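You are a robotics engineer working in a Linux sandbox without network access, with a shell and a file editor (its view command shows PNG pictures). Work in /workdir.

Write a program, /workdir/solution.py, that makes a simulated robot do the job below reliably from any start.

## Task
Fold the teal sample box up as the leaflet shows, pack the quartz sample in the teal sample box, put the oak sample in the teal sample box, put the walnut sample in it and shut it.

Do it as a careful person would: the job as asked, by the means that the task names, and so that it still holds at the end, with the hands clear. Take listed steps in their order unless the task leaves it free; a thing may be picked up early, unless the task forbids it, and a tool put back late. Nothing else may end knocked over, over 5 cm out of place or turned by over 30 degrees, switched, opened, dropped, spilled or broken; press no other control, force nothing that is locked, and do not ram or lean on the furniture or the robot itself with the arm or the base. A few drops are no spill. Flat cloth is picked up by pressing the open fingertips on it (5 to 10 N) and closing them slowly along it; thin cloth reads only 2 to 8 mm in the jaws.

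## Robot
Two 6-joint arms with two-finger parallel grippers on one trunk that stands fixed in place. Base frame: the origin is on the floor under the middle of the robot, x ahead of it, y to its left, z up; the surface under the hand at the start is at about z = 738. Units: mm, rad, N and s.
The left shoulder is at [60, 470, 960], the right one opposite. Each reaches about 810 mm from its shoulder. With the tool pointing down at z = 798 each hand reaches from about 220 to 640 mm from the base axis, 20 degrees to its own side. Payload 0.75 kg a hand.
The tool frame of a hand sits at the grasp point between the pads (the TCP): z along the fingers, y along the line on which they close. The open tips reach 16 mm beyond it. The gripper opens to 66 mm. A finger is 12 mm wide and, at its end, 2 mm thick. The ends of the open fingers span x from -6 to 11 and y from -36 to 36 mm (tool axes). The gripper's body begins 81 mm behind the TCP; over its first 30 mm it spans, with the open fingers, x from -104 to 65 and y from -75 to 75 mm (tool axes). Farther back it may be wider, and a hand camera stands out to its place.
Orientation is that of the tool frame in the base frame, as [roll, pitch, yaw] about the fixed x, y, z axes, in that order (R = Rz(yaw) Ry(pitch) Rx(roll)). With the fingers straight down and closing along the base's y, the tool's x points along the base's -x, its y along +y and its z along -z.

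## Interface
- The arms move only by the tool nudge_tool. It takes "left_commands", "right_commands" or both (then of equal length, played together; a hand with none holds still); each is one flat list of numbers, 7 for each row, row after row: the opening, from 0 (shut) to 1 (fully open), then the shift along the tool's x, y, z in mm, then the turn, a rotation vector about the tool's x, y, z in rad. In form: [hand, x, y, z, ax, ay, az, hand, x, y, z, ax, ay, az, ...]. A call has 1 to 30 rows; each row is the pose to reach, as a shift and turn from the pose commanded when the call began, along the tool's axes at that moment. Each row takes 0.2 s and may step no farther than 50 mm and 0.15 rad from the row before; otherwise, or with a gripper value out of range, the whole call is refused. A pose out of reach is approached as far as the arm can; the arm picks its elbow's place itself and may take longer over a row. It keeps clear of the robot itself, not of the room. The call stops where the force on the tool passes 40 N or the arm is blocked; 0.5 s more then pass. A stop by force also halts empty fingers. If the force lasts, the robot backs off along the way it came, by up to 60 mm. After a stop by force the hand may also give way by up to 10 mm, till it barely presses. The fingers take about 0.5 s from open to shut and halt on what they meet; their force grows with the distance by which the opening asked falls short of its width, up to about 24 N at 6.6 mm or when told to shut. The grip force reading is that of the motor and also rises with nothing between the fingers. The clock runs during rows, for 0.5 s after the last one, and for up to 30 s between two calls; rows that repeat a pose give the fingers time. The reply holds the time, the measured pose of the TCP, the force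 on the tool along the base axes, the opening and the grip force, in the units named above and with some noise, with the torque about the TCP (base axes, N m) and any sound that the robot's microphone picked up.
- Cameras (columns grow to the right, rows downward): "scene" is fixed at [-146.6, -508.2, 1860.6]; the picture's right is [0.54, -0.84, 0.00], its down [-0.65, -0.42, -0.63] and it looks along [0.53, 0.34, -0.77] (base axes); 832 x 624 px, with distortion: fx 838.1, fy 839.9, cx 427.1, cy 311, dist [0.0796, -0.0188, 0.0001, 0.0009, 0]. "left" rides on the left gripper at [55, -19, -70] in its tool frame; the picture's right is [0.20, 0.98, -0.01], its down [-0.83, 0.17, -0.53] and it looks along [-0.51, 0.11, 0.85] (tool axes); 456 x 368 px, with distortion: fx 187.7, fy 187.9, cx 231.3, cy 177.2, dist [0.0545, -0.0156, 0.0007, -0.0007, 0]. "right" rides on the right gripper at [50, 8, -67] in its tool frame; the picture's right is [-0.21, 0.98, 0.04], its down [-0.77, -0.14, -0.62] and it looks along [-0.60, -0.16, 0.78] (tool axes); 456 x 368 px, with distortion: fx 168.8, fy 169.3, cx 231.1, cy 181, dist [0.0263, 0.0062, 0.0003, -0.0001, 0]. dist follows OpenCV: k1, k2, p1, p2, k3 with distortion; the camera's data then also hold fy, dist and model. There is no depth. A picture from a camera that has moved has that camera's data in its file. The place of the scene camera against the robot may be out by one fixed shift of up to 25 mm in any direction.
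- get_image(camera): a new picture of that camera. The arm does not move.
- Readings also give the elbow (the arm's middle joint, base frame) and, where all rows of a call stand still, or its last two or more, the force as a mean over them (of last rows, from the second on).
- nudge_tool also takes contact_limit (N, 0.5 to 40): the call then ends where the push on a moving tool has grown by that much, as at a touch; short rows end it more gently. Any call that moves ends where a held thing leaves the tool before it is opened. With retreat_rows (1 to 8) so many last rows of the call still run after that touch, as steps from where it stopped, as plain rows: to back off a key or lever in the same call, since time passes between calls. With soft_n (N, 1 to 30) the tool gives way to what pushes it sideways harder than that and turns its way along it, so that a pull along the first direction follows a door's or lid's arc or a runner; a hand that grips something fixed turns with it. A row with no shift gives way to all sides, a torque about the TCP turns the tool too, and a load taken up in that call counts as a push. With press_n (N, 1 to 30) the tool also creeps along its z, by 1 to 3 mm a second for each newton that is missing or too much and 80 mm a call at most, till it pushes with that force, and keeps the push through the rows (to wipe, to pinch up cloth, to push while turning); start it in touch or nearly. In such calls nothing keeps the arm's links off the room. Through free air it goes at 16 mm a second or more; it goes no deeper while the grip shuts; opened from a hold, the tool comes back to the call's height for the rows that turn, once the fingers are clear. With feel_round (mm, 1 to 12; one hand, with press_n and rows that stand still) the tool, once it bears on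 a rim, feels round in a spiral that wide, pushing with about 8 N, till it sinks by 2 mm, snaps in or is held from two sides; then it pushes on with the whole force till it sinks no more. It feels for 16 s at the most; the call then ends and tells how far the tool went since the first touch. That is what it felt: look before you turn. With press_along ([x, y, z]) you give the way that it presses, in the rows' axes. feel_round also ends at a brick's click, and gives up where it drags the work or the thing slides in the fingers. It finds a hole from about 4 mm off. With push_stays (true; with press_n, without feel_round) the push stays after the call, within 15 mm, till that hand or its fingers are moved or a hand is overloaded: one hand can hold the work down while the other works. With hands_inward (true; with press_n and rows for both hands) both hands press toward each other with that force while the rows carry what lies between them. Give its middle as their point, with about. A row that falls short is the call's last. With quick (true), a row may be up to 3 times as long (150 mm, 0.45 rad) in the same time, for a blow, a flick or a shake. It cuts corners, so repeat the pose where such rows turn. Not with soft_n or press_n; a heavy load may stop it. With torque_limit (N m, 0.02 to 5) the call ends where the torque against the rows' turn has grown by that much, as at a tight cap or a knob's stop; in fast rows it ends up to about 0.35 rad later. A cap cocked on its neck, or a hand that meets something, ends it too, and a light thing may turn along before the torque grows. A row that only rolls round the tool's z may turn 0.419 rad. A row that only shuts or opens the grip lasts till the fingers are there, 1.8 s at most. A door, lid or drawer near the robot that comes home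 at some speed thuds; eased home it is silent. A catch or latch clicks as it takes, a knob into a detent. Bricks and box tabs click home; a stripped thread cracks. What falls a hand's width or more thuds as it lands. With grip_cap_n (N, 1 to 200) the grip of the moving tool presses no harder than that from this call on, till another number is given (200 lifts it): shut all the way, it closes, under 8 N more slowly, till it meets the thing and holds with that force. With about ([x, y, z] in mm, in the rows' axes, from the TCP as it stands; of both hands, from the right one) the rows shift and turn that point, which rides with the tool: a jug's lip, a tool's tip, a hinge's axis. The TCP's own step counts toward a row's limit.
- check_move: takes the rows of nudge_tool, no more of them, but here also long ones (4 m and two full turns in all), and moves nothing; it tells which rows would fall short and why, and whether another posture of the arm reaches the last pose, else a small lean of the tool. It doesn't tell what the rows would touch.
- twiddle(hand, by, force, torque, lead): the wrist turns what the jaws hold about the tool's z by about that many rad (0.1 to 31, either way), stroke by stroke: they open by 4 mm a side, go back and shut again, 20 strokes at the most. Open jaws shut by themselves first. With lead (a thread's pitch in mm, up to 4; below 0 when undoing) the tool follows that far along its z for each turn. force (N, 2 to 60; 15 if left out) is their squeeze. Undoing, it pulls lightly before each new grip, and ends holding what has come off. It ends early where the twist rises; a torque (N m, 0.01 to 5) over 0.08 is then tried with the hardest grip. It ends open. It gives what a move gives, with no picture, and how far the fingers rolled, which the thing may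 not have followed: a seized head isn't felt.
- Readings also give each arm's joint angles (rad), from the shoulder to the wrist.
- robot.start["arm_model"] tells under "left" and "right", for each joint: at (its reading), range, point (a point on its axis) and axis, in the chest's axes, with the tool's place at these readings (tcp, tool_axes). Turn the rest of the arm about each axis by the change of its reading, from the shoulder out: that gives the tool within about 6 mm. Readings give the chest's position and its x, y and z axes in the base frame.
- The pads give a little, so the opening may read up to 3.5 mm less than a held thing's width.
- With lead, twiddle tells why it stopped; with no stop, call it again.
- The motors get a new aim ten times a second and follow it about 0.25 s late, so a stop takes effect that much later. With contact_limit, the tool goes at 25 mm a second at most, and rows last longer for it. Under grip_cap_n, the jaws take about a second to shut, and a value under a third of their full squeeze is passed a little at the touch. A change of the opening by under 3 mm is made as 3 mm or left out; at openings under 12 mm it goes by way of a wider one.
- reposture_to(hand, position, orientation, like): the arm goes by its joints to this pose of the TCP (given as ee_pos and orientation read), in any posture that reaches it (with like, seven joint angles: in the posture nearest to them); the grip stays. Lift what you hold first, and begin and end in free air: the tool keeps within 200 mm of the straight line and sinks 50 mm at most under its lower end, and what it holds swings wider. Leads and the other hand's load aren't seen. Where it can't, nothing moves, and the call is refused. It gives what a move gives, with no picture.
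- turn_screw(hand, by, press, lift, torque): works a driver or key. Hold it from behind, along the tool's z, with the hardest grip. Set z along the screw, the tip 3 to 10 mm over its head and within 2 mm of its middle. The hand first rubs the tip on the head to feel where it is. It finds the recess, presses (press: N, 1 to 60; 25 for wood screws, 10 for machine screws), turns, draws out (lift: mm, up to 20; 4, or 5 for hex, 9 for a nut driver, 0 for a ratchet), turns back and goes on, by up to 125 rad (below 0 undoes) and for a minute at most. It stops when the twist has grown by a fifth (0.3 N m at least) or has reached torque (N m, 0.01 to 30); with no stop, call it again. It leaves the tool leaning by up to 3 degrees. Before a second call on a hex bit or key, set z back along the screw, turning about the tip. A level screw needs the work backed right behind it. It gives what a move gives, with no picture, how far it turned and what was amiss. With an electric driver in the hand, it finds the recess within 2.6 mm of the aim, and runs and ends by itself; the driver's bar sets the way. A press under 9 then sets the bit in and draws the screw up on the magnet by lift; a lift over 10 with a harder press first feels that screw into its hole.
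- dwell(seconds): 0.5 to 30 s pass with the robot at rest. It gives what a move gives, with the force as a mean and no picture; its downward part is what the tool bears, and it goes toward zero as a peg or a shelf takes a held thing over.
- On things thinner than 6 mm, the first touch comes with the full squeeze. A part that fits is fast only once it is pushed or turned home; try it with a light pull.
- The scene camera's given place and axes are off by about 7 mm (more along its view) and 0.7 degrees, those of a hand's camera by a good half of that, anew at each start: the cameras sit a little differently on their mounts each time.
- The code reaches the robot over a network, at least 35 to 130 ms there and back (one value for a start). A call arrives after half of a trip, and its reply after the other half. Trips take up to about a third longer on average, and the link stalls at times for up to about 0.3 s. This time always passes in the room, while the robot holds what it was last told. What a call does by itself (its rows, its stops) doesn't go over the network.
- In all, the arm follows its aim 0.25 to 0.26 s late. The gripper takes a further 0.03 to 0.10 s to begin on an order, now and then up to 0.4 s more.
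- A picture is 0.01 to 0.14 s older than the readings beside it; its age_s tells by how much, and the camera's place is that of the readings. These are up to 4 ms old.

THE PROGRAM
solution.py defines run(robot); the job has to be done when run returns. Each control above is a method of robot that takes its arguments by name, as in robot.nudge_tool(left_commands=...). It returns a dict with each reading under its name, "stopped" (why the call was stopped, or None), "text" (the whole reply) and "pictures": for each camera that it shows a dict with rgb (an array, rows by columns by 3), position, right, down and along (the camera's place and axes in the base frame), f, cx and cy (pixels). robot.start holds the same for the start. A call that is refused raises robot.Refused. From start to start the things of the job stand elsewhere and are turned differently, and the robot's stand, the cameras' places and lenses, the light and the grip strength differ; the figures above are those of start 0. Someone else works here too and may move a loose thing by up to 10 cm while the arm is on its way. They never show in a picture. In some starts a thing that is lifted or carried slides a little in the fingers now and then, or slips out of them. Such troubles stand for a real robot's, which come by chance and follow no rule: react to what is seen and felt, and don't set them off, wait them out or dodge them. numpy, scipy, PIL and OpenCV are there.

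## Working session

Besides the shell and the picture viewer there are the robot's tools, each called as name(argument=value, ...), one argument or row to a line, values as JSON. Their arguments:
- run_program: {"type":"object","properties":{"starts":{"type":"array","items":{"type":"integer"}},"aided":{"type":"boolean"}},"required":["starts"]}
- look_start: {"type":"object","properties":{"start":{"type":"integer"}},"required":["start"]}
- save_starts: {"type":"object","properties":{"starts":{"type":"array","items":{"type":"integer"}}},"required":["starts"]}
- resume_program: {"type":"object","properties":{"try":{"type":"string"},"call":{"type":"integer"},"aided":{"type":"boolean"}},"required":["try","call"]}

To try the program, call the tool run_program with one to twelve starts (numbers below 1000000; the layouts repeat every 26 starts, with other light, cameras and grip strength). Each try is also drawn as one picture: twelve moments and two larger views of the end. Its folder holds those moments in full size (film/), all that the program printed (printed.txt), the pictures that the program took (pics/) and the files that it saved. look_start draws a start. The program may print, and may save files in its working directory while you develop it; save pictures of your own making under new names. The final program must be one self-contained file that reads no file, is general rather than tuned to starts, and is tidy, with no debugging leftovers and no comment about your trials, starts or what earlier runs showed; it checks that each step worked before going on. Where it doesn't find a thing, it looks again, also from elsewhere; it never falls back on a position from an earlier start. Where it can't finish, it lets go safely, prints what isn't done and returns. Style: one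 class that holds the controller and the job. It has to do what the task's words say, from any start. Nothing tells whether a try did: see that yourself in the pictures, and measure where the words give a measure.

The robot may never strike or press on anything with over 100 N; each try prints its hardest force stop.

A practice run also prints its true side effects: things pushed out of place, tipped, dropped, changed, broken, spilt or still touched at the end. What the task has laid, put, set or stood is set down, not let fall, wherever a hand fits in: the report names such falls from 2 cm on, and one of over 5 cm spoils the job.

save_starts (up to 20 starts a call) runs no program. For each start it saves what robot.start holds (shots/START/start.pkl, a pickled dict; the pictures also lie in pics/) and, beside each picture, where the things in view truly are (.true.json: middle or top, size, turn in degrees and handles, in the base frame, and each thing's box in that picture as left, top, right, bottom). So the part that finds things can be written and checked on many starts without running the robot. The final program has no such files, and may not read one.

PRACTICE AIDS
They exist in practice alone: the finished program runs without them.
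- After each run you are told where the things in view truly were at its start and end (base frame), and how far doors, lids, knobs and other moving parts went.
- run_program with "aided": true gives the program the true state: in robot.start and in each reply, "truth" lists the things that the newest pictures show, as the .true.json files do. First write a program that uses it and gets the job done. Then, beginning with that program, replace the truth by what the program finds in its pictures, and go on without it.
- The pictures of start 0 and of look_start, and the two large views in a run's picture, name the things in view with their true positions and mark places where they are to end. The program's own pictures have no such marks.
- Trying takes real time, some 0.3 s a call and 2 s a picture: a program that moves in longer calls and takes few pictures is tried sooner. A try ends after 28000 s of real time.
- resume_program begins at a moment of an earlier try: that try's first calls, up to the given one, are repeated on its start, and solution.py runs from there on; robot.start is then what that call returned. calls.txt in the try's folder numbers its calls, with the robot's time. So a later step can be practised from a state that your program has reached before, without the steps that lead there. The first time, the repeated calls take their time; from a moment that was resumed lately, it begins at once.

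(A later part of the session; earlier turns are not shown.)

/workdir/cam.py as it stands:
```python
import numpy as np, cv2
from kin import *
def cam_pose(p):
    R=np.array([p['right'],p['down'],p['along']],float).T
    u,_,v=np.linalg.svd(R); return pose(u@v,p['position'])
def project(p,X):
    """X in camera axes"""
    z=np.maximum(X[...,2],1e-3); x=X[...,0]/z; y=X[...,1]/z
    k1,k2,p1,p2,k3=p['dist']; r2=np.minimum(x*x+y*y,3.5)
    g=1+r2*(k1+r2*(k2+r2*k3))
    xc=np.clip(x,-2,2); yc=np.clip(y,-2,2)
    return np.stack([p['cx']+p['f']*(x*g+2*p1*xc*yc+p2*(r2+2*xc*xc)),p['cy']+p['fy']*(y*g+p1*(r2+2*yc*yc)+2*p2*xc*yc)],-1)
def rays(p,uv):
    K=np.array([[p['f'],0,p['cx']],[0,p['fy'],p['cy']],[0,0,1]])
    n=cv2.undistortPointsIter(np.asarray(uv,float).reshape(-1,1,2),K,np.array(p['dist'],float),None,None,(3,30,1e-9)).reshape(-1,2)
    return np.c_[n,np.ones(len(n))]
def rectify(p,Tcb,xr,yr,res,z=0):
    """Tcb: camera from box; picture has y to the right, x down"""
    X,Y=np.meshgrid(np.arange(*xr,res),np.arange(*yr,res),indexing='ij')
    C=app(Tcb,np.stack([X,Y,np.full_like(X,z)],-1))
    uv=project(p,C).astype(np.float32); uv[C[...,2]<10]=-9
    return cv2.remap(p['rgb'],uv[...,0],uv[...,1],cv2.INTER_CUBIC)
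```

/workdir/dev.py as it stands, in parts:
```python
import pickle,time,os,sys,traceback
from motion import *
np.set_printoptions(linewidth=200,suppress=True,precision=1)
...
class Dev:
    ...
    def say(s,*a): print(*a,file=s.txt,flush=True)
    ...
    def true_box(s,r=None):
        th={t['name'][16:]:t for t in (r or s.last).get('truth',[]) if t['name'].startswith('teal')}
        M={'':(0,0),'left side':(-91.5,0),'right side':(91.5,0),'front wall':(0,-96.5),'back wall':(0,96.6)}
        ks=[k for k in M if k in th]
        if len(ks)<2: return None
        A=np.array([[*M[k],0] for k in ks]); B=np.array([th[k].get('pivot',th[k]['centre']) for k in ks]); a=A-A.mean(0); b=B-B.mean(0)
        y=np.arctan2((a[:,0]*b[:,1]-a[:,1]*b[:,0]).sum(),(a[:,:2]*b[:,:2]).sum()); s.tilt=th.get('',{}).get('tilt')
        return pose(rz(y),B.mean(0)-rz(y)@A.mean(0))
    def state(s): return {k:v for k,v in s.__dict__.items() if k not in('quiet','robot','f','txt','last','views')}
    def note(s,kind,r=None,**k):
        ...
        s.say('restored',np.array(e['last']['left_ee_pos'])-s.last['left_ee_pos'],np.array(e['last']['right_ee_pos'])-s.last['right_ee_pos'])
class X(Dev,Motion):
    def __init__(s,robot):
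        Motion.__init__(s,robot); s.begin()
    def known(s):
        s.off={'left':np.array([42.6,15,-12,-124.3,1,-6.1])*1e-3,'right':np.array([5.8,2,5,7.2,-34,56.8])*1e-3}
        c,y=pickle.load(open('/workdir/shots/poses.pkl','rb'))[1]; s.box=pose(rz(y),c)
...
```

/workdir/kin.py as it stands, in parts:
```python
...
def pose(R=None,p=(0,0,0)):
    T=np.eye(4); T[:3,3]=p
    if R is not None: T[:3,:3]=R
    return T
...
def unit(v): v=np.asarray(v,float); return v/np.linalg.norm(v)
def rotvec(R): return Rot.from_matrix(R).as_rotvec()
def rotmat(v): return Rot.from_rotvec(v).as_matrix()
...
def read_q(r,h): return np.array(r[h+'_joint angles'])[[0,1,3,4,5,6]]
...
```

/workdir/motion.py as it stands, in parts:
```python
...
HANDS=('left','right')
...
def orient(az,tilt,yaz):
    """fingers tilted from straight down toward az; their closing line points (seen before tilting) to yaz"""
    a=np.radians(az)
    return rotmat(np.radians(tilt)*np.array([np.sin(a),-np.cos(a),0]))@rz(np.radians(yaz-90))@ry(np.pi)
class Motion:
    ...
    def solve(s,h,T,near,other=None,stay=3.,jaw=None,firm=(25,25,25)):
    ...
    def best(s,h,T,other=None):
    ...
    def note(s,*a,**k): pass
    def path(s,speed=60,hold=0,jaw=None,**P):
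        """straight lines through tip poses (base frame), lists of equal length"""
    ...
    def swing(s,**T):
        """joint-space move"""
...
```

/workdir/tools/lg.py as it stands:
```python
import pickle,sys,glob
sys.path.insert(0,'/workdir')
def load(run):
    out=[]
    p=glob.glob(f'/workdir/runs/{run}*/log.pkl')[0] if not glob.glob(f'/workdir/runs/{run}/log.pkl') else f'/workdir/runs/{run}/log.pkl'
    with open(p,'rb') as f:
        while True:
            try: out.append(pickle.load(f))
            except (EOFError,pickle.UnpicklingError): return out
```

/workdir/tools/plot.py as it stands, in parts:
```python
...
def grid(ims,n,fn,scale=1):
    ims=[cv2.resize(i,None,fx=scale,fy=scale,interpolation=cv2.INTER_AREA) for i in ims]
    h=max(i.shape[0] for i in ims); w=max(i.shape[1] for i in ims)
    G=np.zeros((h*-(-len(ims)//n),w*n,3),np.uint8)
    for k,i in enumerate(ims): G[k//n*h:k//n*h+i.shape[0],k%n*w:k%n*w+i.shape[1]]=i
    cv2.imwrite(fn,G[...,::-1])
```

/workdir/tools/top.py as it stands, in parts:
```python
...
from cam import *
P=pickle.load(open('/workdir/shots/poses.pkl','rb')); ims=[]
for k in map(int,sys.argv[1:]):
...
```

```bash
cd /workdir
cat tools/a3.py; echo ------; cat tools/a4.py; cd tools; time python3 a4.py 2>&1 | tail -30; cat plot.py | head -30; python3 -c "
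import pickle
r=pickle.load(open('/workdir/shots/1/start.pkl','rb')); print(r.keys()); print({k:v for k,v in r['pictures']['left'].items() if k!='rgb'})"
```

```text
from lg import *
from cam import *
from scipy.ndimage import map_coordinates
np.set_printoptions(linewidth=200,suppress=True,precision=1)
poses=pickle.load(open('../shots/poses.pkl','rb'))
# right half, counter-clockwise (card on the left of the direction)
CH=[[(0,-204.5),(33,-204.5)],[(34,-207.5),(66,-207.5)],[(68,-204.5),(85,-204.5),(87,-154.5)],[(94,-152),(131,-152),(141,-134),(141,-93)],[(142.5,-93),(142.5,93)],[(141,93),(141,133),(131,150.7),(100,150.7)],
[(100,158),(111,170),(120,184),(127,200),(127,305),(87,322)],[(81,331),(70,373),(0,373)]]
SEG=[(np.array(a,float),np.array(b,float)) for c in CH for a,b in zip(c,c[1:])]
def samples():
    P=[];N=[];I=[];U=[]
    for i,(a,b) in enumerate(SEG):
        L=np.linalg.norm(b-a); n=max(2,int(L/4)); d=(b-a)/L
        for u in np.linspace(2.5/L,1-2.5/L,n):
            for sx in (1,-1):
                q=a+u*(b-a); P.append([sx*q[0],q[1],1.5]); N.append([sx*d[1],-d[0],0]); I.append(i);U.append(u)
    return map(np.array,(P,N,I,U))
def teal(c): return (c[...,1]+.4*c[...,2]-1.4*c[...,0])/(c.sum(-1)+30)
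def measure(p,T,P,N,reach):
    X=app(T,P); uv=project(p,X); t=project(p,app(T,P+np.cross([0,0,1],N)))-uv
    n=np.stack([t[:,1],-t[:,0]],1); n/=np.linalg.norm(n,axis=1)[:,None]+1e-9
    n*=np.sign(((project(p,app(T,P+N))-uv)*n).sum(1))[:,None]
    s=np.arange(-reach-3,reach+3.01,.5); G=uv[:,None]+s[None,:,None]*n[:,None]
    C=cv2.remap(p['rgb'].astype(np.float32),G[...,0].astype(np.float32),G[...,1].astype(np.float32),cv2.INTER_LINEAR)
    tl=teal(C); h,w=p['rgb'].shape[:2]
    ins=(G[...,0]>1)&(G[...,0]<w-2)&(G[...,1]>1)&(G[...,1]<h-2)
    a,b=tl[:,:-10],tl[:,10:]
    ok=(a>.15)&(b<.03)&((C[:,10:,0]>C[:,:-10,0]*1.3))&ins[:,:-10]&ins[:,10:]
    g=(tl[:,4:-6]-tl[:,6:-4])*ok*np.exp(-.5*(s[5:-5]/reach)**2)
    k=g.argmax(1); good=(g.max(1)>.02)&(X[:,2]>20)
    off=np.zeros(len(P))
    for i in np.where(good)[0]:
        c=(C[i,k[i]:k[i]+11]/255)**1.0; d=c[0]-c[-1]; m=unit(c[-1]); d=d-m*(d@m)
        al=np.clip((c@d)/(c[0]@d),-.2,1.2); off[i]=s[k[i]]+(al.sum()-.5)*.5
    return good,uv+off[:,None]*n,n
def fit(p,T,P,N):
    T0=T.copy()
    for reach in (25,18,12,8,5,3,2,2):
        good,m,n=measure(p,T,P,N,reach)
        if good.sum()<15: return None
        for it in range(3):
            X=app(T,P[good]); f=lambda X:((project(p,X)-m[good])*n[good]).sum(1)
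            r=f(X); J=np.array([f(X+e*.01)-r for e in np.eye(3)]).T/.01; J=np.c_[J,np.cross(X,J)]
            w=1/(1+(r/(reach*.25))**2); W=np.diag([1/15**2]*3+[1/.08**2]*3)*reach**2*.3
            D=T@inv(T0); x=np.r_[D[:3,3],rotvec(D[:3,:3])]
            Hs=J.T@(J*w[:,None]); d=-np.linalg.solve(Hs+W,J.T@(w*r)+W@x); T=pose(rotmat(d[3:]),d[:3])@T
    sc=f(app(T,P[good]+N[good]))-r
    return T,good,r,sc,Hs
if __name__=='__main__':
  for rep in range(4):
    P,N,I,U=samples(); res=[];out=[]
    for run,s in (('004_start1',1),('004_start0',0)):
        B=pose(rz(poses[s][1]),poses[s][0])
        for e in load(run):
            if e['kind']=='move' and e['r']['stopped'] and s==0: break
            if e['kind']!='pic' or e['cam']=='scene': continue
            p=e['r']['pictures'][e['cam']]; F=fit(p,inv(cam_pose(p))@B,P,N)
            if F is None: continue
            T,good,r,sc,Hs=F
            if np.median(abs(r))<.6 and good.sum()>60:
                res.append(np.c_[I[good],U[good],-r/sc,sc,r]); out.append((s,e,T,Hs))
    R=np.vstack(res); print(len(out),np.median(abs(R[:,4])))
    for i,(a,b) in enumerate(SEG):
        x=R[(R[:,0]==i)&(abs(R[:,4])<2)]
        if len(x)<10: continue
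        w=np.minimum(x[:,3],1); c=np.linalg.lstsq(np.c_[1-x[:,1],x[:,1]]*w[:,None],x[:,2]*w,rcond=None)[0]
        d=unit(b-a); n=np.array([d[1],-d[0]])
        if rep==3: print(a,b,c,len(x))
        if i in (0,7,14,17): continue
        SEG[i]=(a+c[0]*n,b+c[1]*n)
  pickle.dump(out,open('cal.pkl','wb'))
  acc=0;ws=0
  for s,e,T,_ in out:
    if s!=1: continue
    p=e['r']['pictures'][e['cam']]; xr,yr=(-150.,150.),(-215.,380.)
    im=rectify(p,T,xr,yr,1/3,1.5).astype(float)
    X,Y=np.meshgrid(np.arange(*xr,1/3),np.arange(*yr,1/3),indexing='ij'); c=inv(T)[:3,3]
    w=(c[2]/((X-c[0])**2+(Y-c[1])**2+c[2]**2))**6*cv2.erode((im[...,1]>60).astype(np.uint8),np.ones((1,1)))
    acc=acc+im*w[...,None]; ws=ws+w
  im=np.ascontiguousarray((acc/(ws[...,None]+1e-30)).astype(np.uint8)[...,::-1])
  for y in range(-200,400,10):
    for x in range(-150,150,10): cv2.circle(im,((y+215)*3,(x+150)*3),2 if x%50==0 and y%50==0 else 0,(0,0,255),-1)
  cv2.imwrite('../pics/a.png',im)
------
from lg import *
from cam import *
from scipy.optimize import least_squares
np.set_printoptions(linewidth=200,suppress=True,precision=1)
out=pickle.load(open('cal.pkl','rb')); poses=pickle.load(open('../shots/poses.pkl','rb'))
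def grav(h,q):
    T,P,A=chain(h,q)
    M=[(1,.79,P[1]+.7*(P[2]-P[1])),(2,.74,P[2]+.62*(P[3]-P[2])),(5,.85,app(T,[-4,0,-105]))]
    return np.array([sum(m*9.81e-3*np.cross(c-P[j],[0,0,-1])@A[j] for k,m,c in M if k>=j) for j in range(6)])
if __name__=='__main__':
 for s in (0,1):
  st=pickle.load(open(f'../shots/{s}/start.pkl','rb')); B=pose(rz(poses[s][1]),poses[s][0])
  for h in ('left','right'):
    M=inv(read_pose(st,h))@cam_pose(st['pictures'][h]); D=[]
    for s_,e,T,Hs in out:
        if s_!=s or e['cam']!=h: continue
        Tr=cam_pose(e['r']['pictures'][h])@inv(M); q=ik(h,Tr,read_q(e['last'],h))[0]
        C=np.linalg.inv(Hs+1e-9*np.eye(6))*1.0+np.diag([.3**2]*3+[.002**2]*3)
        D.append((q,grav(h,q),T,np.linalg.cholesky(np.linalg.inv(C)).T,Tr))
    def pred(x,d):
        q,g=d[:2]; dq=x[:6]*1e-3; dq[1:5]+=1e-3*(x[12:16]*g[1:5]+x[16:20]*np.tanh(g[1:5]/.03))
        return fk(h,q+dq)
    def f(x):
        Mx=M@pose(rotmat(x[9:12]*1e-3),x[6:9]); r=[]
        for d in D:
            E=d[2]@inv(B)@pred(x,d)@Mx; r.append(d[3]@np.r_[E[:3,3],rotvec(E[:3,:3])])
        return np.r_[np.concatenate(r),x/np.r_[[50]*6,[3]*3,[8]*3,[50]*4,[20]*4]]
    S=least_squares(f,np.zeros(20),loss='soft_l1'); S=least_squares(f,S.x,loss='cauchy'); x=S.x
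    print(s,h,len(D),'off',x[:6],'mount',x[6:12],'flex',x[12:16],'play',x[16:20])
    print('  chi',np.linalg.norm(S.fun[:-20].reshape(-1,6),axis=1))
    print('  tip err',np.array([app(pred(x,d),[0,0,16])-app(d[4],[0,0,16]) for d in D[:5]]).round(0).tolist())
0 left 20 off [ -9.7  13.7 -23.    4.5  34.8 -10.7] mount [-2.1 -0.6 -1.8 -9.8 -2.5 -0.5] flex [-1.7  3.7 13.2 -0.3] play [ 2.1 -3.1 -2.9  2. ]
  chi [2.9 4.  8.4 1.5 2.1 0.9 3.1 2.9 5.2 3.2 5.1 2.  1.2 1.3 4.6 5.2 6.1 2.7 2.7 4.6]
  tip err [[1.0, 6.0, 1.0], [-1.0, 6.0, 4.0], [-0.0, 4.0, 1.0], [-2.0, 5.0, 2.0], [3.0, 8.0, 2.0]]
0 right 9 off [  15.   234.8 -117.6  -76.6  169.1  -75.2] mount [ -5.    2.8  -0.9  -4.2 -24.7  -1.9] flex [ -9.2 -46.1  39.7 107.2] play [  1.6  -2.9 -23.1 -23.1]
  chi [36.1 23.2 37.6 15.  23.3 13.5 25.3 67.7 14.9]
  tip err [[18.0, 30.0, -3.0], [25.0, 29.0, -17.0], [14.0, 21.0, 1.0], [39.0, 34.0, -3.0], [23.0, 19.0, -4.0]]
1 left 20 off [  42.6   18.9  -10.3 -124.3   -1.5   -6.1] mount [-2.5  0.4 -2.2 -3.1  2.8  3.6] flex [-1.1  0.  -7.8 -0.7] play [ 2.7 -1.6  1.1  2.7]
  chi [ 5.   1.4  4.7  4.   3.1  1.3  2.6  4.8  2.   4.2  2.3 59.7  2.2  4.   1.1  4.4  5.5  1.3  2.4  6.1]
  tip err [[8.0, -5.0, 2.0], [-7.0, 1.0, -15.0], [4.0, -0.0, -2.0], [3.0, 1.0, -3.0], [-1.0, -9.0, 7.0]]
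1 right 20 off [  5.8  -0.5   5.3   7.2 -31.2  56.8] mount [ -3.    2.1  -0.1 -12.5   1.    2. ] flex [ 0.5 -0.4 -9.9 -4.8] play [-0.1  0.8  1.3 -0.8]
  chi [6.9 7.9 4.2 2.8 3.3 6.1 1.5 3.4 9.1 4.2 2.2 3.3 2.3 2.2 3.6 0.8 1.8 2.4 2.2 2. ]
  tip err [[0.0, 7.0, -3.0], [-3.0, 8.0, -2.0], [-0.0, 6.0, -1.0], [0.0, 5.0, -1.0], [-0.0, 6.0, -1.0]]
import numpy as np,cv2
def plots(rows,fn,w=1200,h=130):
    out=[]
    for name,series in rows:
        im=np.full((h,w,3),255,np.uint8); lo=min(np.nanmin(s) for s in series); hi=max(np.nanmax(s) for s in series)+1e-9
        Y=lambda v:int(h-5-(v-lo)/(hi-lo)*(h-10))
        if lo<0<hi: cv2.line(im,(0,Y(0)),(w,Y(0)),(200,200,200))
        for s,c in zip(series,[(255,0,0),(0,0,255),(0,160,0),(0,0,0),(200,0,200)]):
            cv2.polylines(im,[np.int32([[i*w/len(s),Y(v)] for i,v in enumerate(s)])],False,c,1,cv2.LINE_AA)
        cv2.putText(im,f'{name} {lo:.1f}..{hi:.1f}',(3,12),0,.45,(0,0,0)); im[-1]=0; out.append(im)
    cv2.imwrite(fn,np.vstack(out))
def grid(ims,n,fn,scale=1):
    ims=[cv2.resize(i,None,fx=scale,fy=scale,interpolation=cv2.INTER_AREA) for i in ims]
    h=max(i.shape[0] for i in ims); w=max(i.shape[1] for i in ims)
    G=np.zeros((h*-(-len(ims)//n),w*n,3),np.uint8)
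    for k,i in enumerate(ims): G[k//n*h:k//n*h+i.shape[0],k%n*w:k%n*w+i.shape[1]]=i
    cv2.imwrite(fn,G[...,::-1])
dict_keys(['stopped', 'text', 't', 'left_ee_pos', 'left_orientation', 'left_ft_force', 'left_wrist_torque', 'left_gripper_width', 'left_grip_force', 'left_joint angles', 'left_elbow', 'right_ee_pos', 'right_orientation', 'right_ft_force', 'right_wrist_torque', 'right_gripper_width', 'right_grip_force', 'right_joint angles', 'right_elbow', 'chest position', 'chest axes', 'pictures', 'arm_model'])
{'position': array([ 305.3,   12.1, 1086.2]), 'right': array([-0.2917,  0.9519, -0.0939]), 'down': array([0.7497, 0.2885, 0.5956]), 'along': array([ 0.5941,  0.1033, -0.7978]), 'f': 167.2, 'cx': 232.3, 'cy': 181.7, 'fy': 167.6, 'dist': array([0.0264, 0.0055, 0.0011, 0.0003, 0.    ]), 'model': 'radial', 'age_s': 0.106}
real	0m4.247s
user	0m4.352s
sys	0m0.069s
```

```bash
cd /workdir && cat > sight.py <<'E'
from motion import *
from scipy.ndimage import map_coordinates
def both(half): return half+[(-x,y) for x,y in half[::-1]]
PANELS={'base':(None,0,0,both([(91.5,-96.5),(91.5,96.6)])),
 'fw':('base',(0,-96.5),(0,-1),both([(92.5,-147.5),(92.5,-96.5)])),
 'wt':('fw',(0,-147.5),(0,-1),both([(89,-154.5),(89,-147.5)])),
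 'iw':('wt',(0,-154.5),(0,-1),both([(33,-204.5),(34,-207.4),(66,-207.4),(67,-204.5),(85.6,-204.5),(88.5,-154.5)])),
 'bw':('base',(0,96.6),(0,1),both([(90.5,96.6),(90.5,147.7)])),
 'lid':('bw',(0,147.7),(0,1),both([(87,147.7),(87,330.7)])),
 'flap':('lid',(0,330.7),(0,1),both([(80.9,330.7),(69.1,373)]))}
for n,k in (('L',-1),('R',1)):
    m=lambda P:[(k*x,y) for x,y in P][::k]
    PANELS[n+'s']=('base',(k*91.5,0),(k,0),m([(91.5,-93),(142.5,-93),(142.5,93),(91.5,93)]))
    PANELS[n+'fe']=(n+'s',(0,-93),(0,-1),m([(94.3,-153.2),(131,-153),(140.4,-133.7),(140.6,-93),(94.3,-93)]))
    PANELS[n+'be']=(n+'s',(0,93),(0,1),m([(94.3,93),(140.6,93),(140,132.5),(130.5,151.3),(94.3,151.6)]))
    PANELS[n+'w']=('lid',(k*87,0),(k,0),m([(87,154),(99.8,158.2),(111.2,169.8),(120.1,184),(128,200),(128,306.8),(87,323)]))
CAMERAS=('scene',*HANDS)
def tealness(rgb):
    c=rgb.astype(np.float32); return (c[...,1]+.4*c[...,2]-1.4*c[...,0])/(c.sum(-1)+30)
def twist(x): return pose(rotmat(x[3:6]*1e-3),x[:3])
class Sight(Motion):
    def __init__(s,robot):
        super().__init__(robot)
        s.cal={'scene':np.zeros(6),'left':np.zeros(12),'right':np.zeros(12)}
        m=np.zeros((3600,2400),np.uint8)
        for _,_,_,P in PANELS.values(): cv2.fillPoly(m,[np.int32(np.round((np.array(P)+[300,370])*4))],1)
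        for x in (-68,33): m[int((370-91.5)*4):(370-87)*4,(300+x)*4:(335+x)*4]=0
        s.outline=(cv2.distanceTransform(1-m,cv2.DIST_L2,0)-cv2.distanceTransform(m,cv2.DIST_L2,0))[::4,::4]/4+.12
    def look(s,*cams):
        views=[]
        for c in cams or CAMERAS:
            r=s.robot.get_image(camera=c); s.note('pic',r,cam=c); views.append(s.view(c,r['pictures'][c]))
        return views
    def view(s,c,p):
        v=dict(p,cam=c)
        if c in HANDS:
            q=read_q(s.last,c); T=cam_pose(p)@inv(s.mount[c]); F=fk(c,q); J=jac(c,q)*np.repeat([1,200],3)[:,None]
            v['q']=q+np.linalg.solve(J.T@J+400*np.eye(6),J.T@np.r_[T[:3,3]-F[:3,3],200*rotvec(T[:3,:3]@F[:3,:3].T)])
        rgb=cv2.GaussianBlur(p['rgb'].astype(np.float32),(0,0),.6); t=tealness(cv2.GaussianBlur(rgb,(0,0),.8))
        v['teal']=t>.15; v['wood']=(t<-.02)&(rgb[...,0]>60)
        grow=lambda m,n:cv2.dilate(m.astype(np.float32),np.ones((n,n)))
        near=v['wood']&(grow(v['teal'],15)>0); v['rim']=np.zeros((0,3))
        if near.sum()>50:
            w=unit(np.median(rgb[near],0)); d=np.median(rgb[v['teal']],0); a=rgb@(d-w*(d@w)); a=a/np.maximum(grow(cv2.blur(a,(3,3)),7),1)-.5
            ok=(grow(v['teal'],5)>0)&(grow(v['wood'],7)>0); uv=[]
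            for dy,dx in ((0,1),(1,0)):
                b=np.roll(a,(-dy,-dx),(0,1)); y,x=np.nonzero((ok&(a*b<0))[2:-2,2:-2]); y+=2; x+=2
                u=a[y,x]/(a[y,x]-b[y,x]); uv.append(np.c_[x+dx*u,y+dy*u])
            uv=np.vstack(uv)
            if len(uv)>40: v['rim']=rays(p,uv[::3])
        return v
    def eye(s,v,x=None):
        c=v['cam']; x=s.cal[c] if x is None else x
        return (fk(c,v['q']+x[6:]*1e-3)@s.mount[c] if c in HANDS else cam_pose(v))@twist(x)
    def rough(s,views):
        """pose of the flat blank by matching its shape on a map of the table"""
        M=sum(rectify(dict(v,rgb=np.float32(v['teal'])-.7*np.float32(v['wood'])),inv(s.eye(v)),(-200,1100),(-900,1000),8.,s.box[2,3]) for v in views)
        X,Y=np.meshgrid(*[np.arange(-400,401,8.)]*2,indexing='ij'); best=[]
        for a in np.radians(np.arange(-180,180,4)):
            c,n=np.cos(a),np.sin(a); T=map_coordinates(s.outline,[c*Y-n*X+370,c*X+n*Y+300],order=0,cval=9)<0
            _,top,_,(j,i)=cv2.minMaxLoc(cv2.matchTemplate(M,np.float32(T),cv2.TM_CCORR)); best.append((top/T.sum(),a,200+8*i,-500+8*j))
        top,a,x,y=max(best)
        return pose(rz(a),[x,y,s.box[2,3]]),top
    def misfit(s,v,T):
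        """how far (px) the teal rim in a view lies from the flat blank's outline; T: camera in box frame"""
        D=v['rim']@T[:3,:3].T; k=(1.5-T[2,3])/np.minimum(D[:,2],-.05); P=T[:2,3]+k[:,None]*D[:,:2]
        return map_coordinates(s.outline,[P[:,1]+370,P[:,0]+300],order=1,mode='nearest',output=float)/(k/v['f']+.5)
    def descend(s,f,x,spread,scales,mean=0):
        for c in scales:
            r=f(x); J=np.array([f(x+e*.2)-f(x-e*.2) for e in np.eye(len(x))]).T/.4
            w=1/(1+(r/c)**2)**2/(c*c*4); H=J.T@(J*w[:,None])+np.diag(1/spread**2)
            x=x-np.linalg.solve(H,J.T@(w*r)+(x-mean)/spread**2)
        return x
    def calibrate(s,views,scales=(8,6,4,3,2,2,1.5,1.5,1.5)):
        views=[v for v in views if len(v['rim'])]; B=s.box; part={'scene':slice(4,10),'left':slice(10,22),'right':slice(22,34)}
        box=lambda x:B@pose(rz(x[3]*1e-3),x[:3]); memo={}
        def f(x):
            out=[]
            for c in CAMERAS:
                key=(c,*x[:4],*x[part[c]])
                if key not in memo: memo[key]=[s.misfit(v,inv(box(x))@s.eye(v,x[part[c]])) for v in views if v['cam']==c]
                out+=memo[key]
            return np.concatenate(out)
        spread=np.array([1e3]*4+[20]*3+[10]*3+([3]*3+[6]*3+[30]*3+[60]*3)*2,float)
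        x=s.descend(f,np.r_[np.zeros(4),np.concatenate([s.cal[c] for c in CAMERAS])],spread,scales)
        s.box=box(x); s.cal={c:x[part[c]] for c in CAMERAS}; s.off={h:s.cal[h][6:]*1e-3 for h in HANDS}; s.floor=s.box[2,3]+8
        return [np.mean(abs(s.misfit(v,inv(s.box)@s.eye(v)))<1) for v in views]
    def survey(s):
        s.box=pose(None,[0,0,740.])
        s.swing(**{h:pose(orient(0,0,90+20*SIDE[h]),[270,-230*SIDE[h],1080]) for h in HANDS})
        views=s.look(); s.box,top=s.rough(views)
        s.calibrate(views,(40,30,25,20,15,12,10,8,6,4,3,2,2))
        for az,tilt,yaz,far in ((0,0,90,300),(90,35,40,260),(30,10,-10,240),(90,15,90,190),(20,30,140,240),(130,25,170,260)):
            T={}
            for h in HANDS:
                k=SIDE[h]; R=orient(k*az,tilt,90+k*(yaz-90)); aim=app(s.box,[0,-110 if k>0 else 260,0])
                p=aim-R@app(s.mount[h]@pose(),far*unit([0,-.3,1])); p[0]=np.clip(p[0],280,500); p[2]=max(p[2],s.box[2,3]+110)
                mid=app(s.box,[0,75,0])[1]; p[1]=mid-k*max(k*(mid-p[1]),150)
                w=p-215*R[:,2]-SHOULDER[h]; p-=w*max(0,1-560/np.linalg.norm(w)); T[h]=pose(R,p)
            s.swing(**T); views+=s.look()
        return s.calibrate(views)
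E
sed -i 's/^from motion import \*/from sight import */; s/class X(Dev,Motion)/class X(Dev,Sight)/; s/Motion.__init__(s,robot); s.begin()/super().__init__(robot); s.begin()/' dev.py
sed -i "s/'last','views')/'last','views','outline')/" dev.py
cat > solution.py <<'E'
import sys; sys.path.insert(0,'/workdir')
from dev import *
@guarded
def run(s):
    s.quiet=True; t=time.process_time()
    q=s.survey(); D=inv(s.true_box())@s.box
    s.say(s.calls,np.array(q)*100,D[:3,3],np.degrees(D[1,0]),time.process_time()-t)
    for c in CAMERAS: s.say(c,s.cal[c])
E
cat > va.sh <<'E'
#!/bin/bash
# va.sh [n]: last n log lines of every start of the newest run
r=$(ls /workdir/runs | sort -V | tail -1); for d in $(ls -d /workdir/runs/${r%%_*}_* | sort -V); do echo "== $(basename $d)"; tail -n ${1:-5} $d/log.txt | cut -c1-400; done
E
chmod +x va.sh
```

```text
(no output)
```

run_program(
  starts=[1,4,19],
  aided=true,
)

```text
start 1: the program ran to its end; ended at 30 s after 28 calls; force stops 0; side effects: none; picture: runs/022_start1/film.png
truly, at the start (base frame, mm): teal sample box middle [433.0, 4.0, 744.0], turned 10.0 degrees; quartz sample middle [353.0, -285.0, 752.0], turned 177.0 degrees; teal sample box inside top [433.0, 6.0, 745.0], turned 10.0 degrees; oak sample middle [490.0, -388.0, 752.0], turned 115.0 degrees; walnut sample middle [369.0, -420.0, 752.0], turned -111.0 degrees; teal sample box left side middle [317.0, -16.0, 744.0], turned to 0.0 degrees (shut 90.0, open 0.0); teal sample box left back ear middle [296.0, 104.0, 744.0], turned to 0.0 degrees (shut 90.0, open 0.0); teal sample box back wall middle [412.0, 125.0, 744.0], turned to -0.0 degrees (shut 90.0, open 0.0); teal sample box left front ear middle [339.0, -137.0, 744.0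], turned to -0.0 degrees (shut 90.0, open 0.0); teal sample box front wall middle [454.0, -116.0, 744.0], turned to -0.0 degrees (shut 90.0, open 0.0); teal sample box right side middle [548.0, 25.0, 744.0], turned to 0.0 degrees (shut 90.0, open 0.0); teal sample box wall top middle [459.0, -145.0, 744.0], turned to -0.0 degrees (shut 90.0, open 0.0); teal sample box right back ear middle [527.0, 144.0, 744.0], turned to 0.0 degrees (shut 90.0, open 0.0); teal sample box left lid wing middle [285.0, 225.0, 744.0], turned to 0.0 degrees (shut 90.0, open 0.0); teal sample box lid middle [391.0, 240.0, 744.0], turned to 0.0 degrees (shut 90.0, open 0.0); teal sample box inner wall middle [464.0, -173.0, 744.0], turned to 0.0 degrees (shut 90.0, open 0.0)
truly, at the end (base frame, mm): teal sample box middle [433.0, 4.0, 744.0], turned 10.0 degrees; quartz sample middle [353.0, -285.0, 752.0], turned 177.0 degrees; teal sample box inside top [433.0, 6.0, 745.0], turned 10.0 degrees; oak sample middle [490.0, -388.0, 752.0], turned 115.0 degrees; walnut sample middle [369.0, -420.0, 752.0], turned -111.0 degrees; teal sample box lid flap middle [372.0, 351.0, 744.0], turned to 0.0 degrees (shut 90.0, open 0.0); teal sample box inner wall middle [464.0, -173.0, 744.0], turned to 0.0 degrees (shut 90.0, open 0.0); teal sample box wall top middle [459.0, -145.0, 744.0], turned to -0.0 degrees (shut 90.0, open 0.0); teal sample box right lid wing middle [496.0, 262.0, 744.0], turned to 0.0 degrees (shut 90.0, open 0.0); teal sample box front wall middle [454.0, -116.0, 744.0], turned to -0.0 degrees (shut 90.0, open 0.0); teal sample box lid middle [391.0, 240.0, 744.0], turned to 0.0 degrees (shut 90.0, open 0.0); teal sample box right front ear middle [569.0, -96.0, 744.0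], turned to -0.0 degrees (shut 90.0, open 0.0); teal sample box left front ear middle [339.0, -137.0, 744.0], turned to -0.0 degrees (shut 90.0, open 0.0); teal sample box left lid wing middle [285.0, 225.0, 744.0], turned to 0.0 degrees (shut 90.0, open 0.0); teal sample box right side middle [548.0, 25.0, 744.0], turned to 0.0 degrees (shut 90.0, open 0.0); teal sample box right back ear middle [527.0, 144.0, 744.0], turned to 0.0 degrees (shut 90.0, open 0.0)
truly, parts that move: teal sample box left side turns from 90 (shut) to 0 (open) degrees: 0 at the start, 0 to 0 on the way, 0 at the end; teal sample box left back ear turns from 90 (shut) to 0 (open) degrees: 0 at the start, 0 to 0 on the way, 0 at the end; teal sample box back wall turns from 90 (shut) to 0 (open) degrees: -0 at the start, -0 to -0 on the way, -0 at the end; teal sample box left front ear turns from 90 (shut) to 0 (open) degrees: -0 at the start, -0 to -0 on the way, -0 at the end; teal sample box front wall turns from 90 (shut) to 0 (open) degrees: -0 at the start, -0 to -0 on the way, -0 at the end; teal sample box right side turns from 90 (shut) to 0 (open) degrees: 0 at the start, 0 to 0 on the way, 0 at the end; teal sample box wall top turns from 90 (shut) to 0 (open) degrees: -0 at the start, -0 to -0 on the way, -0 at the end; teal sample box right back ear turns from 90 (shut) to 0 (open) degrees: 0 at the start, 0 to 0 on the way, 0 at the end

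start 4: the program ran to its end; ended at 29 s after 28 calls; force stops 0; side effects: none; picture: runs/022_start4/film.png
truly, at the start (base frame, mm): teal sample box middle [482.0, 263.0, 736.0], turned 14.0 degrees; quartz sample middle [331.0, -45.0, 744.0], turned 11.0 degrees; teal sample box inside top [481.0, 265.0, 737.0], turned 14.0 degrees; oak sample middle [589.0, -24.0, 744.0], turned 77.0 degrees; walnut sample middle [511.0, -15.0, 744.0], turned 63.0 degrees; teal sample box left side middle [368.0, 235.0, 736.0], turned to 0.0 degrees (shut 90.0, open 0.0); teal sample box left back ear middle [339.0, 354.0, 736.0], turned to 0.0 degrees (shut 90.0, open 0.0); teal sample box back wall middle [453.0, 382.0, 736.0], turned to -0.0 degrees (shut 90.0, open 0.0); teal sample box left front ear middle [397.0, 116.0, 736.0], turned to -0.0 degrees (shut 90.0, open 0.0); teal sample box front wall middle [510.0, 144.0, 736.0], turned to -0.0 degrees (shut 90.0, open 0.0); teal sample box left lid wing middle [320.0, 473.0, 736.0], turned to 0.0 degrees (shut 90.0, open 0.0); teal sample box right side middle [595.0, 291.0, 736.0], turned to 0.0 degrees (shut 90.0, open 0.0); teal sample box lid middle [425.0, 495.0, 736.0], turned to 0.0 degrees (shut 90.0, open 0.0); teal sample box right back ear middle [566.0, 409.0, 736.0], turned to 0.0 degrees (shut 90.0, open 0.0); teal sample box wall top middle [517.0, 116.0, 736.0], turned to -0.0 degrees (shut 90.0, open 0.0); teal sample box inner wall middle [524.0, 88.0, 736.0], turned to 0.0 degrees (shut 90.0, open 0.0)
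truly, at the end (base frame, mm): teal sample box middle [482.0, 263.0, 736.0], turned 14.0 degrees; quartz sample middle [331.0, -45.0, 744.0], turned 11.0 degrees; teal sample box inside top [481.0, 265.0, 737.0], turned 14.0 degrees; oak sample middle [589.0, -24.0, 744.0], turned 77.0 degrees; walnut sample middle [511.0, -15.0, 744.0], turned 63.0 degrees; teal sample box lid flap middle [398.0, 605.0, 736.0], turned to 0.0 degrees (shut 90.0, open 0.0); teal sample box right lid wing middle [528.0, 524.0, 736.0], turned to 0.0 degrees (shut 90.0, open 0.0); teal sample box lid middle [425.0, 495.0, 736.0], turned to 0.0 degrees (shut 90.0, open 0.0); teal sample box left front ear middle [397.0, 116.0, 736.0], turned to -0.0 degrees (shut 90.0, open 0.0); teal sample box inner wall middle [524.0, 88.0, 736.0], turned to 0.0 degrees (shut 90.0, open 0.0); teal sample box wall top middle [517.0, 116.0, 736.0], turned to -0.0 degrees (shut 90.0, open 0.0); teal sample box left lid wing middle [320.0, 473.0, 736.0], turned to 0.0 degrees (shut 90.0, open 0.0); teal sample box front wall middle [510.0, 144.0, 736.0], turned to -0.0 degrees (shut 90.0, open 0.0); teal sample box back wall middle [453.0, 382.0, 736.0], turned to -0.0 degrees (shut 90.0, open 0.0); teal sample box right back ear middle [566.0, 409.0, 736.0], turned to 0.0 degrees (shut 90.0, open 0.0); teal sample box left side middle [368.0, 235.0, 736.0], turned to 0.0 degrees (shut 90.0, open 0.0)
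truly, parts that move: teal sample box left side turns from 90 (shut) to 0 (open) degrees: 0 at the start, 0 to 0 on the way, 0 at the end; teal sample box left back ear turns from 90 (shut) to 0 (open) degrees: 0 at the start, 0 to 0 on the way, 0 at the end; teal sample box back wall turns from 90 (shut) to 0 (open) degrees: -0 at the start, -0 to -0 on the way, -0 at the end; teal sample box left front ear turns from 90 (shut) to 0 (open) degrees: -0 at the start, -0 to -0 on the way, -0 at the end; teal sample box front wall turns from 90 (shut) to 0 (open) degrees: -0 at the start, -0 to -0 on the way, -0 at the end; teal sample box left lid wing turns from 90 (shut) to 0 (open) degrees: 0 at the start, 0 to 0 on the way, 0 at the end; teal sample box right side turns from 90 (shut) to 0 (open) degrees: 0 at the start, 0 to 0 on the way, 0 at the end; teal sample box lid turns from 90 (shut) to 0 (open) degrees: 0 at the start, 0 to 0 on the way, 0 at the end

start 19: the program ran to its end; ended at 32 s after 28 calls; force stops 0; side effects: none; picture: runs/022_start19/film.png
truly, at the start (base frame, mm): teal sample box middle [288.0, -67.0, 750.0], turned 15.0 degrees; quartz sample middle [581.0, -213.0, 759.0], turned -159.0 degrees; teal sample box inside top [288.0, -65.0, 752.0], turned 15.0 degrees; oak sample middle [245.0, -330.0, 759.0], turned 161.0 degrees; walnut sample middle [474.0, -443.0, 759.0], turned 27.0 degrees; teal sample box right side middle [402.0, -37.0, 750.0], turned to 0.0 degrees (shut 90.0, open 0.0); teal sample box right back ear middle [370.0, 81.0, 750.0], turned to 0.0 degrees (shut 90.0, open 0.0); teal sample box back wall middle [257.0, 51.0, 750.0], turned to -0.0 degrees (shut 90.0, open 0.0);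 teal sample box right front ear middle [433.0, -156.0, 750.0], turned to -0.0 degrees (shut 90.0, open 0.0); teal sample box front wall middle [319.0, -185.0, 750.0], turned to -0.0 degrees (shut 90.0, open 0.0); teal sample box left side middle [175.0, -97.0, 750.0], turned to 0.0 degrees (shut 90.0, open 0.0); teal sample box right lid wing middle [330.0, 195.0, 750.0], turned to 0.0 degrees (shut 90.0, open 0.0); teal sample box wall top middle [327.0, -213.0, 750.0], turned to -0.0 degrees (shut 90.0, open 0.0); teal sample box lid middle [227.0, 165.0, 750.0], turned to 0.0 degrees (shut 90.0, open 0.0); teal sample box inner wall middle [334.0, -241.0, 750.0], turned to 0.0 degrees (shut 90.0, open 0.0); teal sample box left front ear middle [206.0, -215.0, 750.0], turned to -0.0 degrees (shut 90.0, open 0.0)
truly, at the end (base frame, mm): teal sample box middle [288.0, -67.0, 750.0], turned 15.0 degrees; quartz sample middle [581.0, -213.0, 759.0], turned -159.0 degrees; teal sample box inside top [288.0, -65.0, 752.0], turned 15.0 degrees; oak sample middle [245.0, -330.0, 759.0], turned 161.0 degrees; walnut sample middle [474.0, -443.0, 759.0], turned 27.0 degrees; teal sample box inner wall middle [334.0, -241.0, 750.0], turned to 0.0 degrees (shut 90.0, open 0.0); teal sample box wall top middle [327.0, -213.0, 750.0], turned to -0.0 degrees (shut 90.0, open 0.0); teal sample box lid flap middle [199.0, 273.0, 750.0], turned to 0.0 degrees (shut 90.0, open 0.0); teal sample box front wall middle [319.0, -185.0, 750.0], turned to -0.0 degrees (shut 90.0, open 0.0); teal sample box right lid wing middle [330.0, 195.0, 750.0], turned to 0.0 degrees (shut 90.0, open 0.0); teal sample box lid middle [227.0, 165.0, 750.0], turned to 0.0 degrees (shut 90.0, open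 0.0); teal sample box right front ear middle [433.0, -156.0, 750.0], turned to -0.0 degrees (shut 90.0, open 0.0); teal sample box left front ear middle [206.0, -215.0, 750.0], turned to -0.0 degrees (shut 90.0, open 0.0); teal sample box right back ear middle [370.0, 81.0, 750.0], turned to 0.0 degrees (shut 90.0, open 0.0); teal sample box back wall middle [257.0, 51.0, 750.0], turned to -0.0 degrees (shut 90.0, open 0.0); teal sample box right side middle [402.0, -37.0, 750.0], turned to 0.0 degrees (shut 90.0, open 0.0)
truly, parts that move: teal sample box right side turns from 90 (shut) to 0 (open) degrees: 0 at the start, 0 to 0 on the way, 0 at the end; teal sample box right back ear turns from 90 (shut) to 0 (open) degrees: 0 at the start, 0 to 0 on the way, 0 at the end; teal sample box back wall turns from 90 (shut) to 0 (open) degrees: -0 at the start, -0 to -0 on the way, -0 at the end; teal sample box right front ear turns from 90 (shut) to 0 (open) degrees: -0 at the start, -0 to -0 on the way, -0 at the end; teal sample box front wall turns from 90 (shut) to 0 (open) degrees: -0 at the start, -0 to -0 on the way, -0 at the end; teal sample box left side turns from 90 (shut) to 0 (open) degrees: 0 at the start, 0 to 0 on the way, 0 at the end; teal sample box right lid wing turns from 90 (shut) to 0 (open) degrees: 0 at the start, 0 to 0 on the way, 0 at the end; teal sample box wall top turns from 90 (shut) to 0 (open) degrees: -0 at the start, -0 to -0 on the way, -0 at the end
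```

```bash
cd /workdir && ./va.sh
```

```text
== 022_start1
28 [ 69.6  99.5  99.3  81.8 100.   99.5  83.   99.6  99.4  86.2  98.7 100.   86.2  99.1  98.7  74.2  98.9  99.1  75.6  98.9  99.7] [ 2.8  4.5 -1.4] 0.45368203663578077 1.382184718
scene [ -9.4   4.7 -22.5   1.3  -1.2   4.6]
left [  -2.5   -1.8   -0.3   -4.5    3.9    4.2   36.9    3.9    0.  -121.8   -2.2   -7.1]
right [ -2.    1.5   2.8  -8.1  -1.5  -0.    7.9   8.1  -8.4   4.9 -30.3  53.1]
== 022_start4
28 [92.3 94.7 40.6 85.6 99.5 68.4 75.7 99.6 93.3 78.2 94.9 81.5 94.3 69.3 76.3 95.4 98.4 80.7 82.5 87.7] [-2.3  7.  -1. ] 0.8885301419342044 1.314429988
scene [10.3 12.9 -9.1  8.3 -0.5 -4.3]
left [ -0.5  -1.7   1.8  -7.2   0.1  -0.5 -31.8  10.7  -3.3  37.6  25.1  63.2]
right [  1.3   0.8   0.1  -2.8   1.8   1.3 -23.9 -10.5  13.8  97.3 -23.   -3.5]
== 022_start19
28 [84.4 73.6 95.  69.9 98.7 95.5 84.6 98.3 98.3 55.3 99.3 98.5 78.2 97.8 94.1 62.7 94.9 93.5 88.3 94.2 92.5] [ 6.4 -2.2 -1.8] -0.1109000441870785 1.331336647
scene [ -8.   -5.7 -26.5   4.5   3.2 -13.5]
left [  5.5  -2.9  -5.5  -6.8   2.7   0.8   4.5  -4.7  -1.1  -4.8 -28.9 -37.7]
right [ -1.    3.3  -4.    4.4   5.1   5.    0.6  12.7 -12.7 -10.2 -21.8 -34.8]
```

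```bash
cd /workdir && cat > tools/off.py <<'E'
from lg import *
from plot import *
from dev import *
class Fake:
    def __init__(s,start): s.start=start
def offline(run,cls=Sight,first=0,last=1e9):
    L=load(run); st=L[0]['r']
    if 'left' not in st.get('pictures',{}) or L[1]['n']>1: st=pickle.load(open(f"/workdir/shots/{glob.glob(f'/workdir/runs/{run}*')[0].split('start')[1]}/start.pkl",'rb'))
    s=cls(Fake(st)); V=[]
    for e in L[1:]:
        if e['n']>last: break
        s.last=e['last']; s.__dict__.update(e['state'])
        if e['kind']=='pic' and e['n']>=first: V.append(dict(s.view(e['cam'],e['r']['pictures'][e['cam']]),e=e))
    return s,V
E
cat > tools/b1.py <<'E'
from off import *
s,V=offline(sys.argv[1]); ims=[]
for v in V[:12]:
    im=v['rgb'].copy(); r=s.misfit(v,inv(s.box)@s.eye(v)); uv=project(v,v['rim'])
    print(v['cam'],len(r),np.median(r).round(2),np.median(abs(r-np.median(r))).round(2),end=' | ')
    for (x,y),e in zip(uv,r): cv2.circle(im,(int(x+.5),int(y+.5)),1,(255,0,0) if e>1 else (0,0,255) if e<-1 else (255,255,0),-1)
    ims.append(cv2.resize(im,(456,368)))
grid(ims[:9],3,'/workdir/pics/a.png')
E
cd tools; python3 b1.py 022_start4
```

```text
scene 467 -0.01 0.39 | left 245 0.02 0.24 | right 106 0.82 3.7 | scene 375 0.13 0.4 | left 221 1.15 1.64 | right 190 2.36 9.95 | scene 342 -0.11 0.37 | left 277 0.96 3.25 | right 180 -9.01 2.83 | scene 335 0.33 0.56 | left 236 0.96 1.93 | right 0 nan nan | 
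numpy/_core/fromnumeric.py:3860: RuntimeWarning: Mean of empty slice.
  return _methods._mean(a, axis=axis, dtype=dtype,
numpy/_core/_methods.py:144: RuntimeWarning: invalid value encountered in scalar divide
  ret = ret.dtype.type(ret / rcount)
```

View /workdir/pics/a.png

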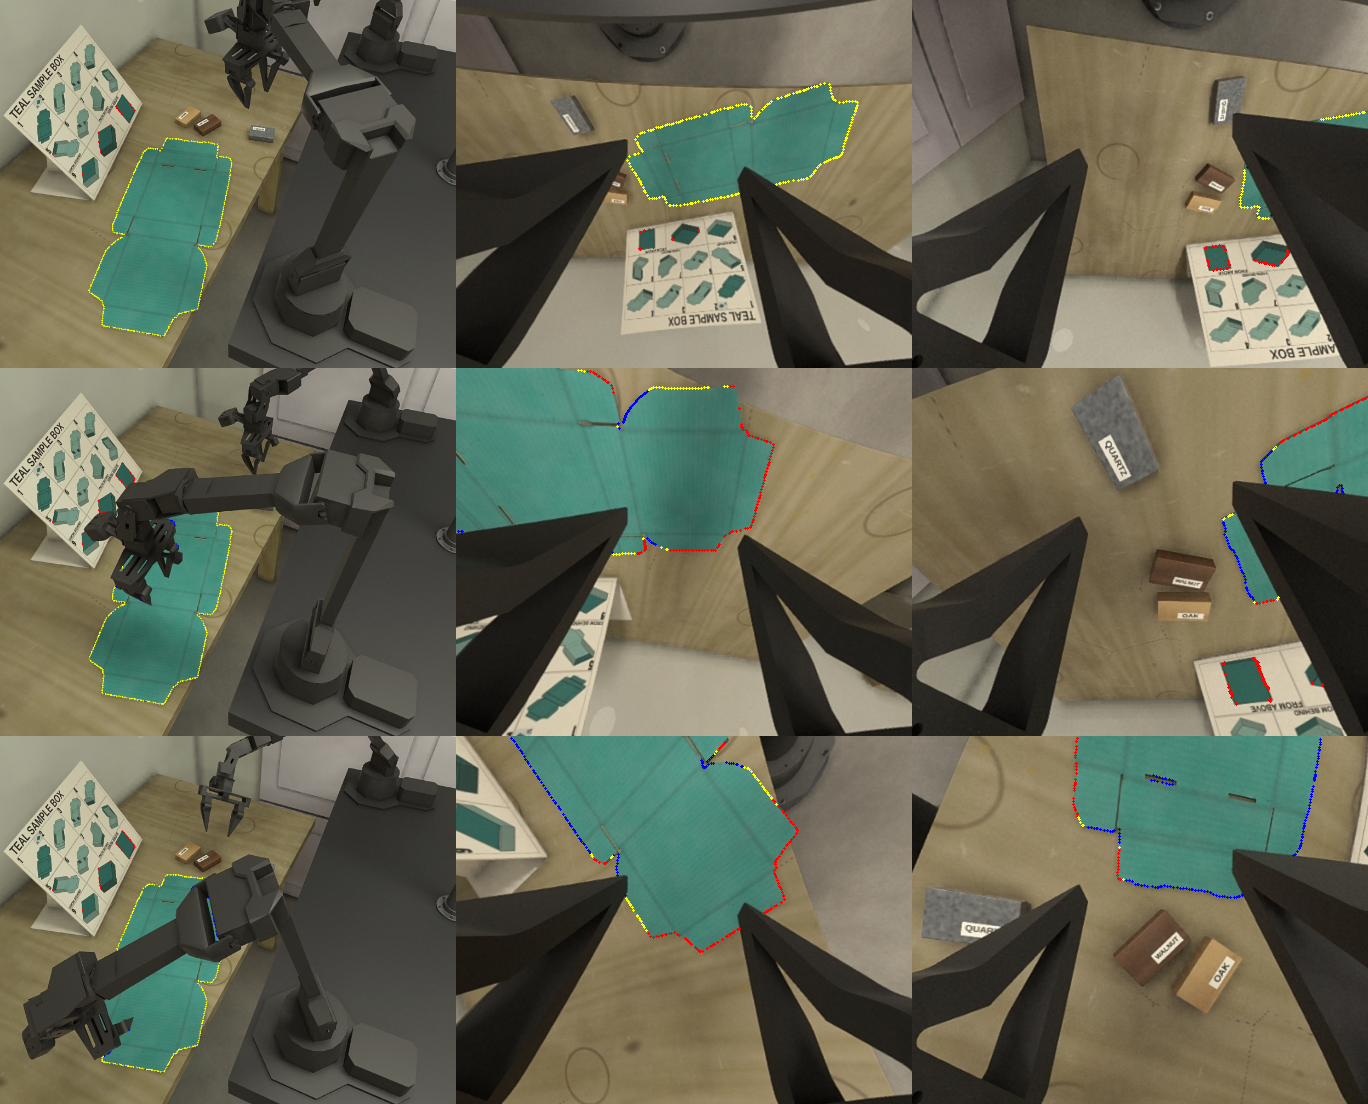

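```bash
cd /workdir && cat > tools/b2.py <<'E'
from off import *
np.set_printoptions(precision=2)
s,V=offline('022_start1'); s.calibrate(V)
for c in CAMERAS:
    R=[s.misfit(v,inv(s.box)@s.eye(v)) for v in V if v['cam']==c]
    print(c,np.array([np.median(r) for r in R]),np.array([np.median(abs(r-np.median(r))) for r in R]))
np.set_printoptions(precision=1)
c,y=pickle.load(open('/workdir/shots/poses.pkl','rb'))[1]; B=pose(rz(y),c)
def rep(n): print(n,(inv(B)@s.box)[:3,3],s.cal['left'],s.cal['right'])
H=[v for v in V if v['cam']!='scene']; s.calibrate(H); rep('hands')
O=[]
for e in load('004_start1'):
    if e['kind']=='pic' and e['cam']!='scene': s.last=e['last']; O.append(s.view(e['cam'],e['r']['pictures'][e['cam']]))
s.calibrate(O); rep('old'); s.calibrate(O+H); rep('all')
s.calibrate(H,(4,3,2,1,.7,.5,.5,.5)); rep('tight')
ims=[]
for v in [H[2],H[3],H[4],H[5]]:
    for k in (1,-1):
        P=np.array([[x,k*y,z] for x,y,z in ((-2,33,15),(6,33,15),(2,33,15))]); uv=project(v,app(inv(s.mount[v['cam']]@twist(s.cal[v['cam']])),P)); c=uv[2]
        im=cv2.warpAffine(v['rgb'],np.array([[6,0,150-6*c[0]],[0,6,150-6*c[1]]]),(300,300),flags=cv2.INTER_CUBIC); im=(255*(im/255)**.5).astype(np.uint8)
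        for u in uv: cv2.circle(im,tuple(np.int32(150+6*(u-c))),2,(255,0,0),-1)
        ims.append(im)
grid(ims,4,'/workdir/pics/a.png')
E
cd tools; python3 b2.py
```

```text
scene [-0.13 -0.1  -0.19 -0.09 -0.13 -0.24 -0.19] [0.33 0.24 0.19 0.26 0.25 0.37 0.23]
left [-0.15  0.2   0.16  0.06  0.09 -0.11  0.05] [0.18 0.34 0.22 0.24 0.34 0.2  0.35]
right [-0.2  -0.13 -0.11  0.08  0.05 -0.02  0.16] [0.24 0.25 0.19 0.19 0.27 0.17 0.29]
hands [ 2.7  4.4 -1.2] [  -2.5   -1.7   -0.4   -4.4    3.9    4.2   36.7    3.7   -0.1 -122.    -2.    -7.9] [ -2.    1.6   2.6  -8.1  -1.5  -0.    8.1   8.   -8.4   5.  -30.   54.1]
old [ 3.6  5.6 -0.5] [  -2.8   -0.6   -1.9   -3.7    4.1    4.6   31.5    3.     2.5 -122.1   -3.   -11.9] [ -2.5   0.7   5.   -7.1  -0.2   1.2   8.6   2.2  -4.7   2.7 -32.9  51.6]
all [ 3.2  5.7 -1.7] [  -3.    -0.9   -1.2   -3.5    4.7    4.8   32.     3.7    3.1 -121.8   -3.8  -11.6] [ -2.7   0.5   5.   -7.4   0.    1.5   9.1   3.9  -5.    3.7 -33.3  51. ]
tight [ 3.3  3.9 -1.1] [  -2.7   -2.    -0.3   -4.6    4.3    4.8   36.8    4.4   -1.5 -121.7   -1.7   -6.6] [ -2.4   1.8   2.7  -8.   -0.3   0.5   7.    8.9  -9.6   4.5 -30.   51.3]
```

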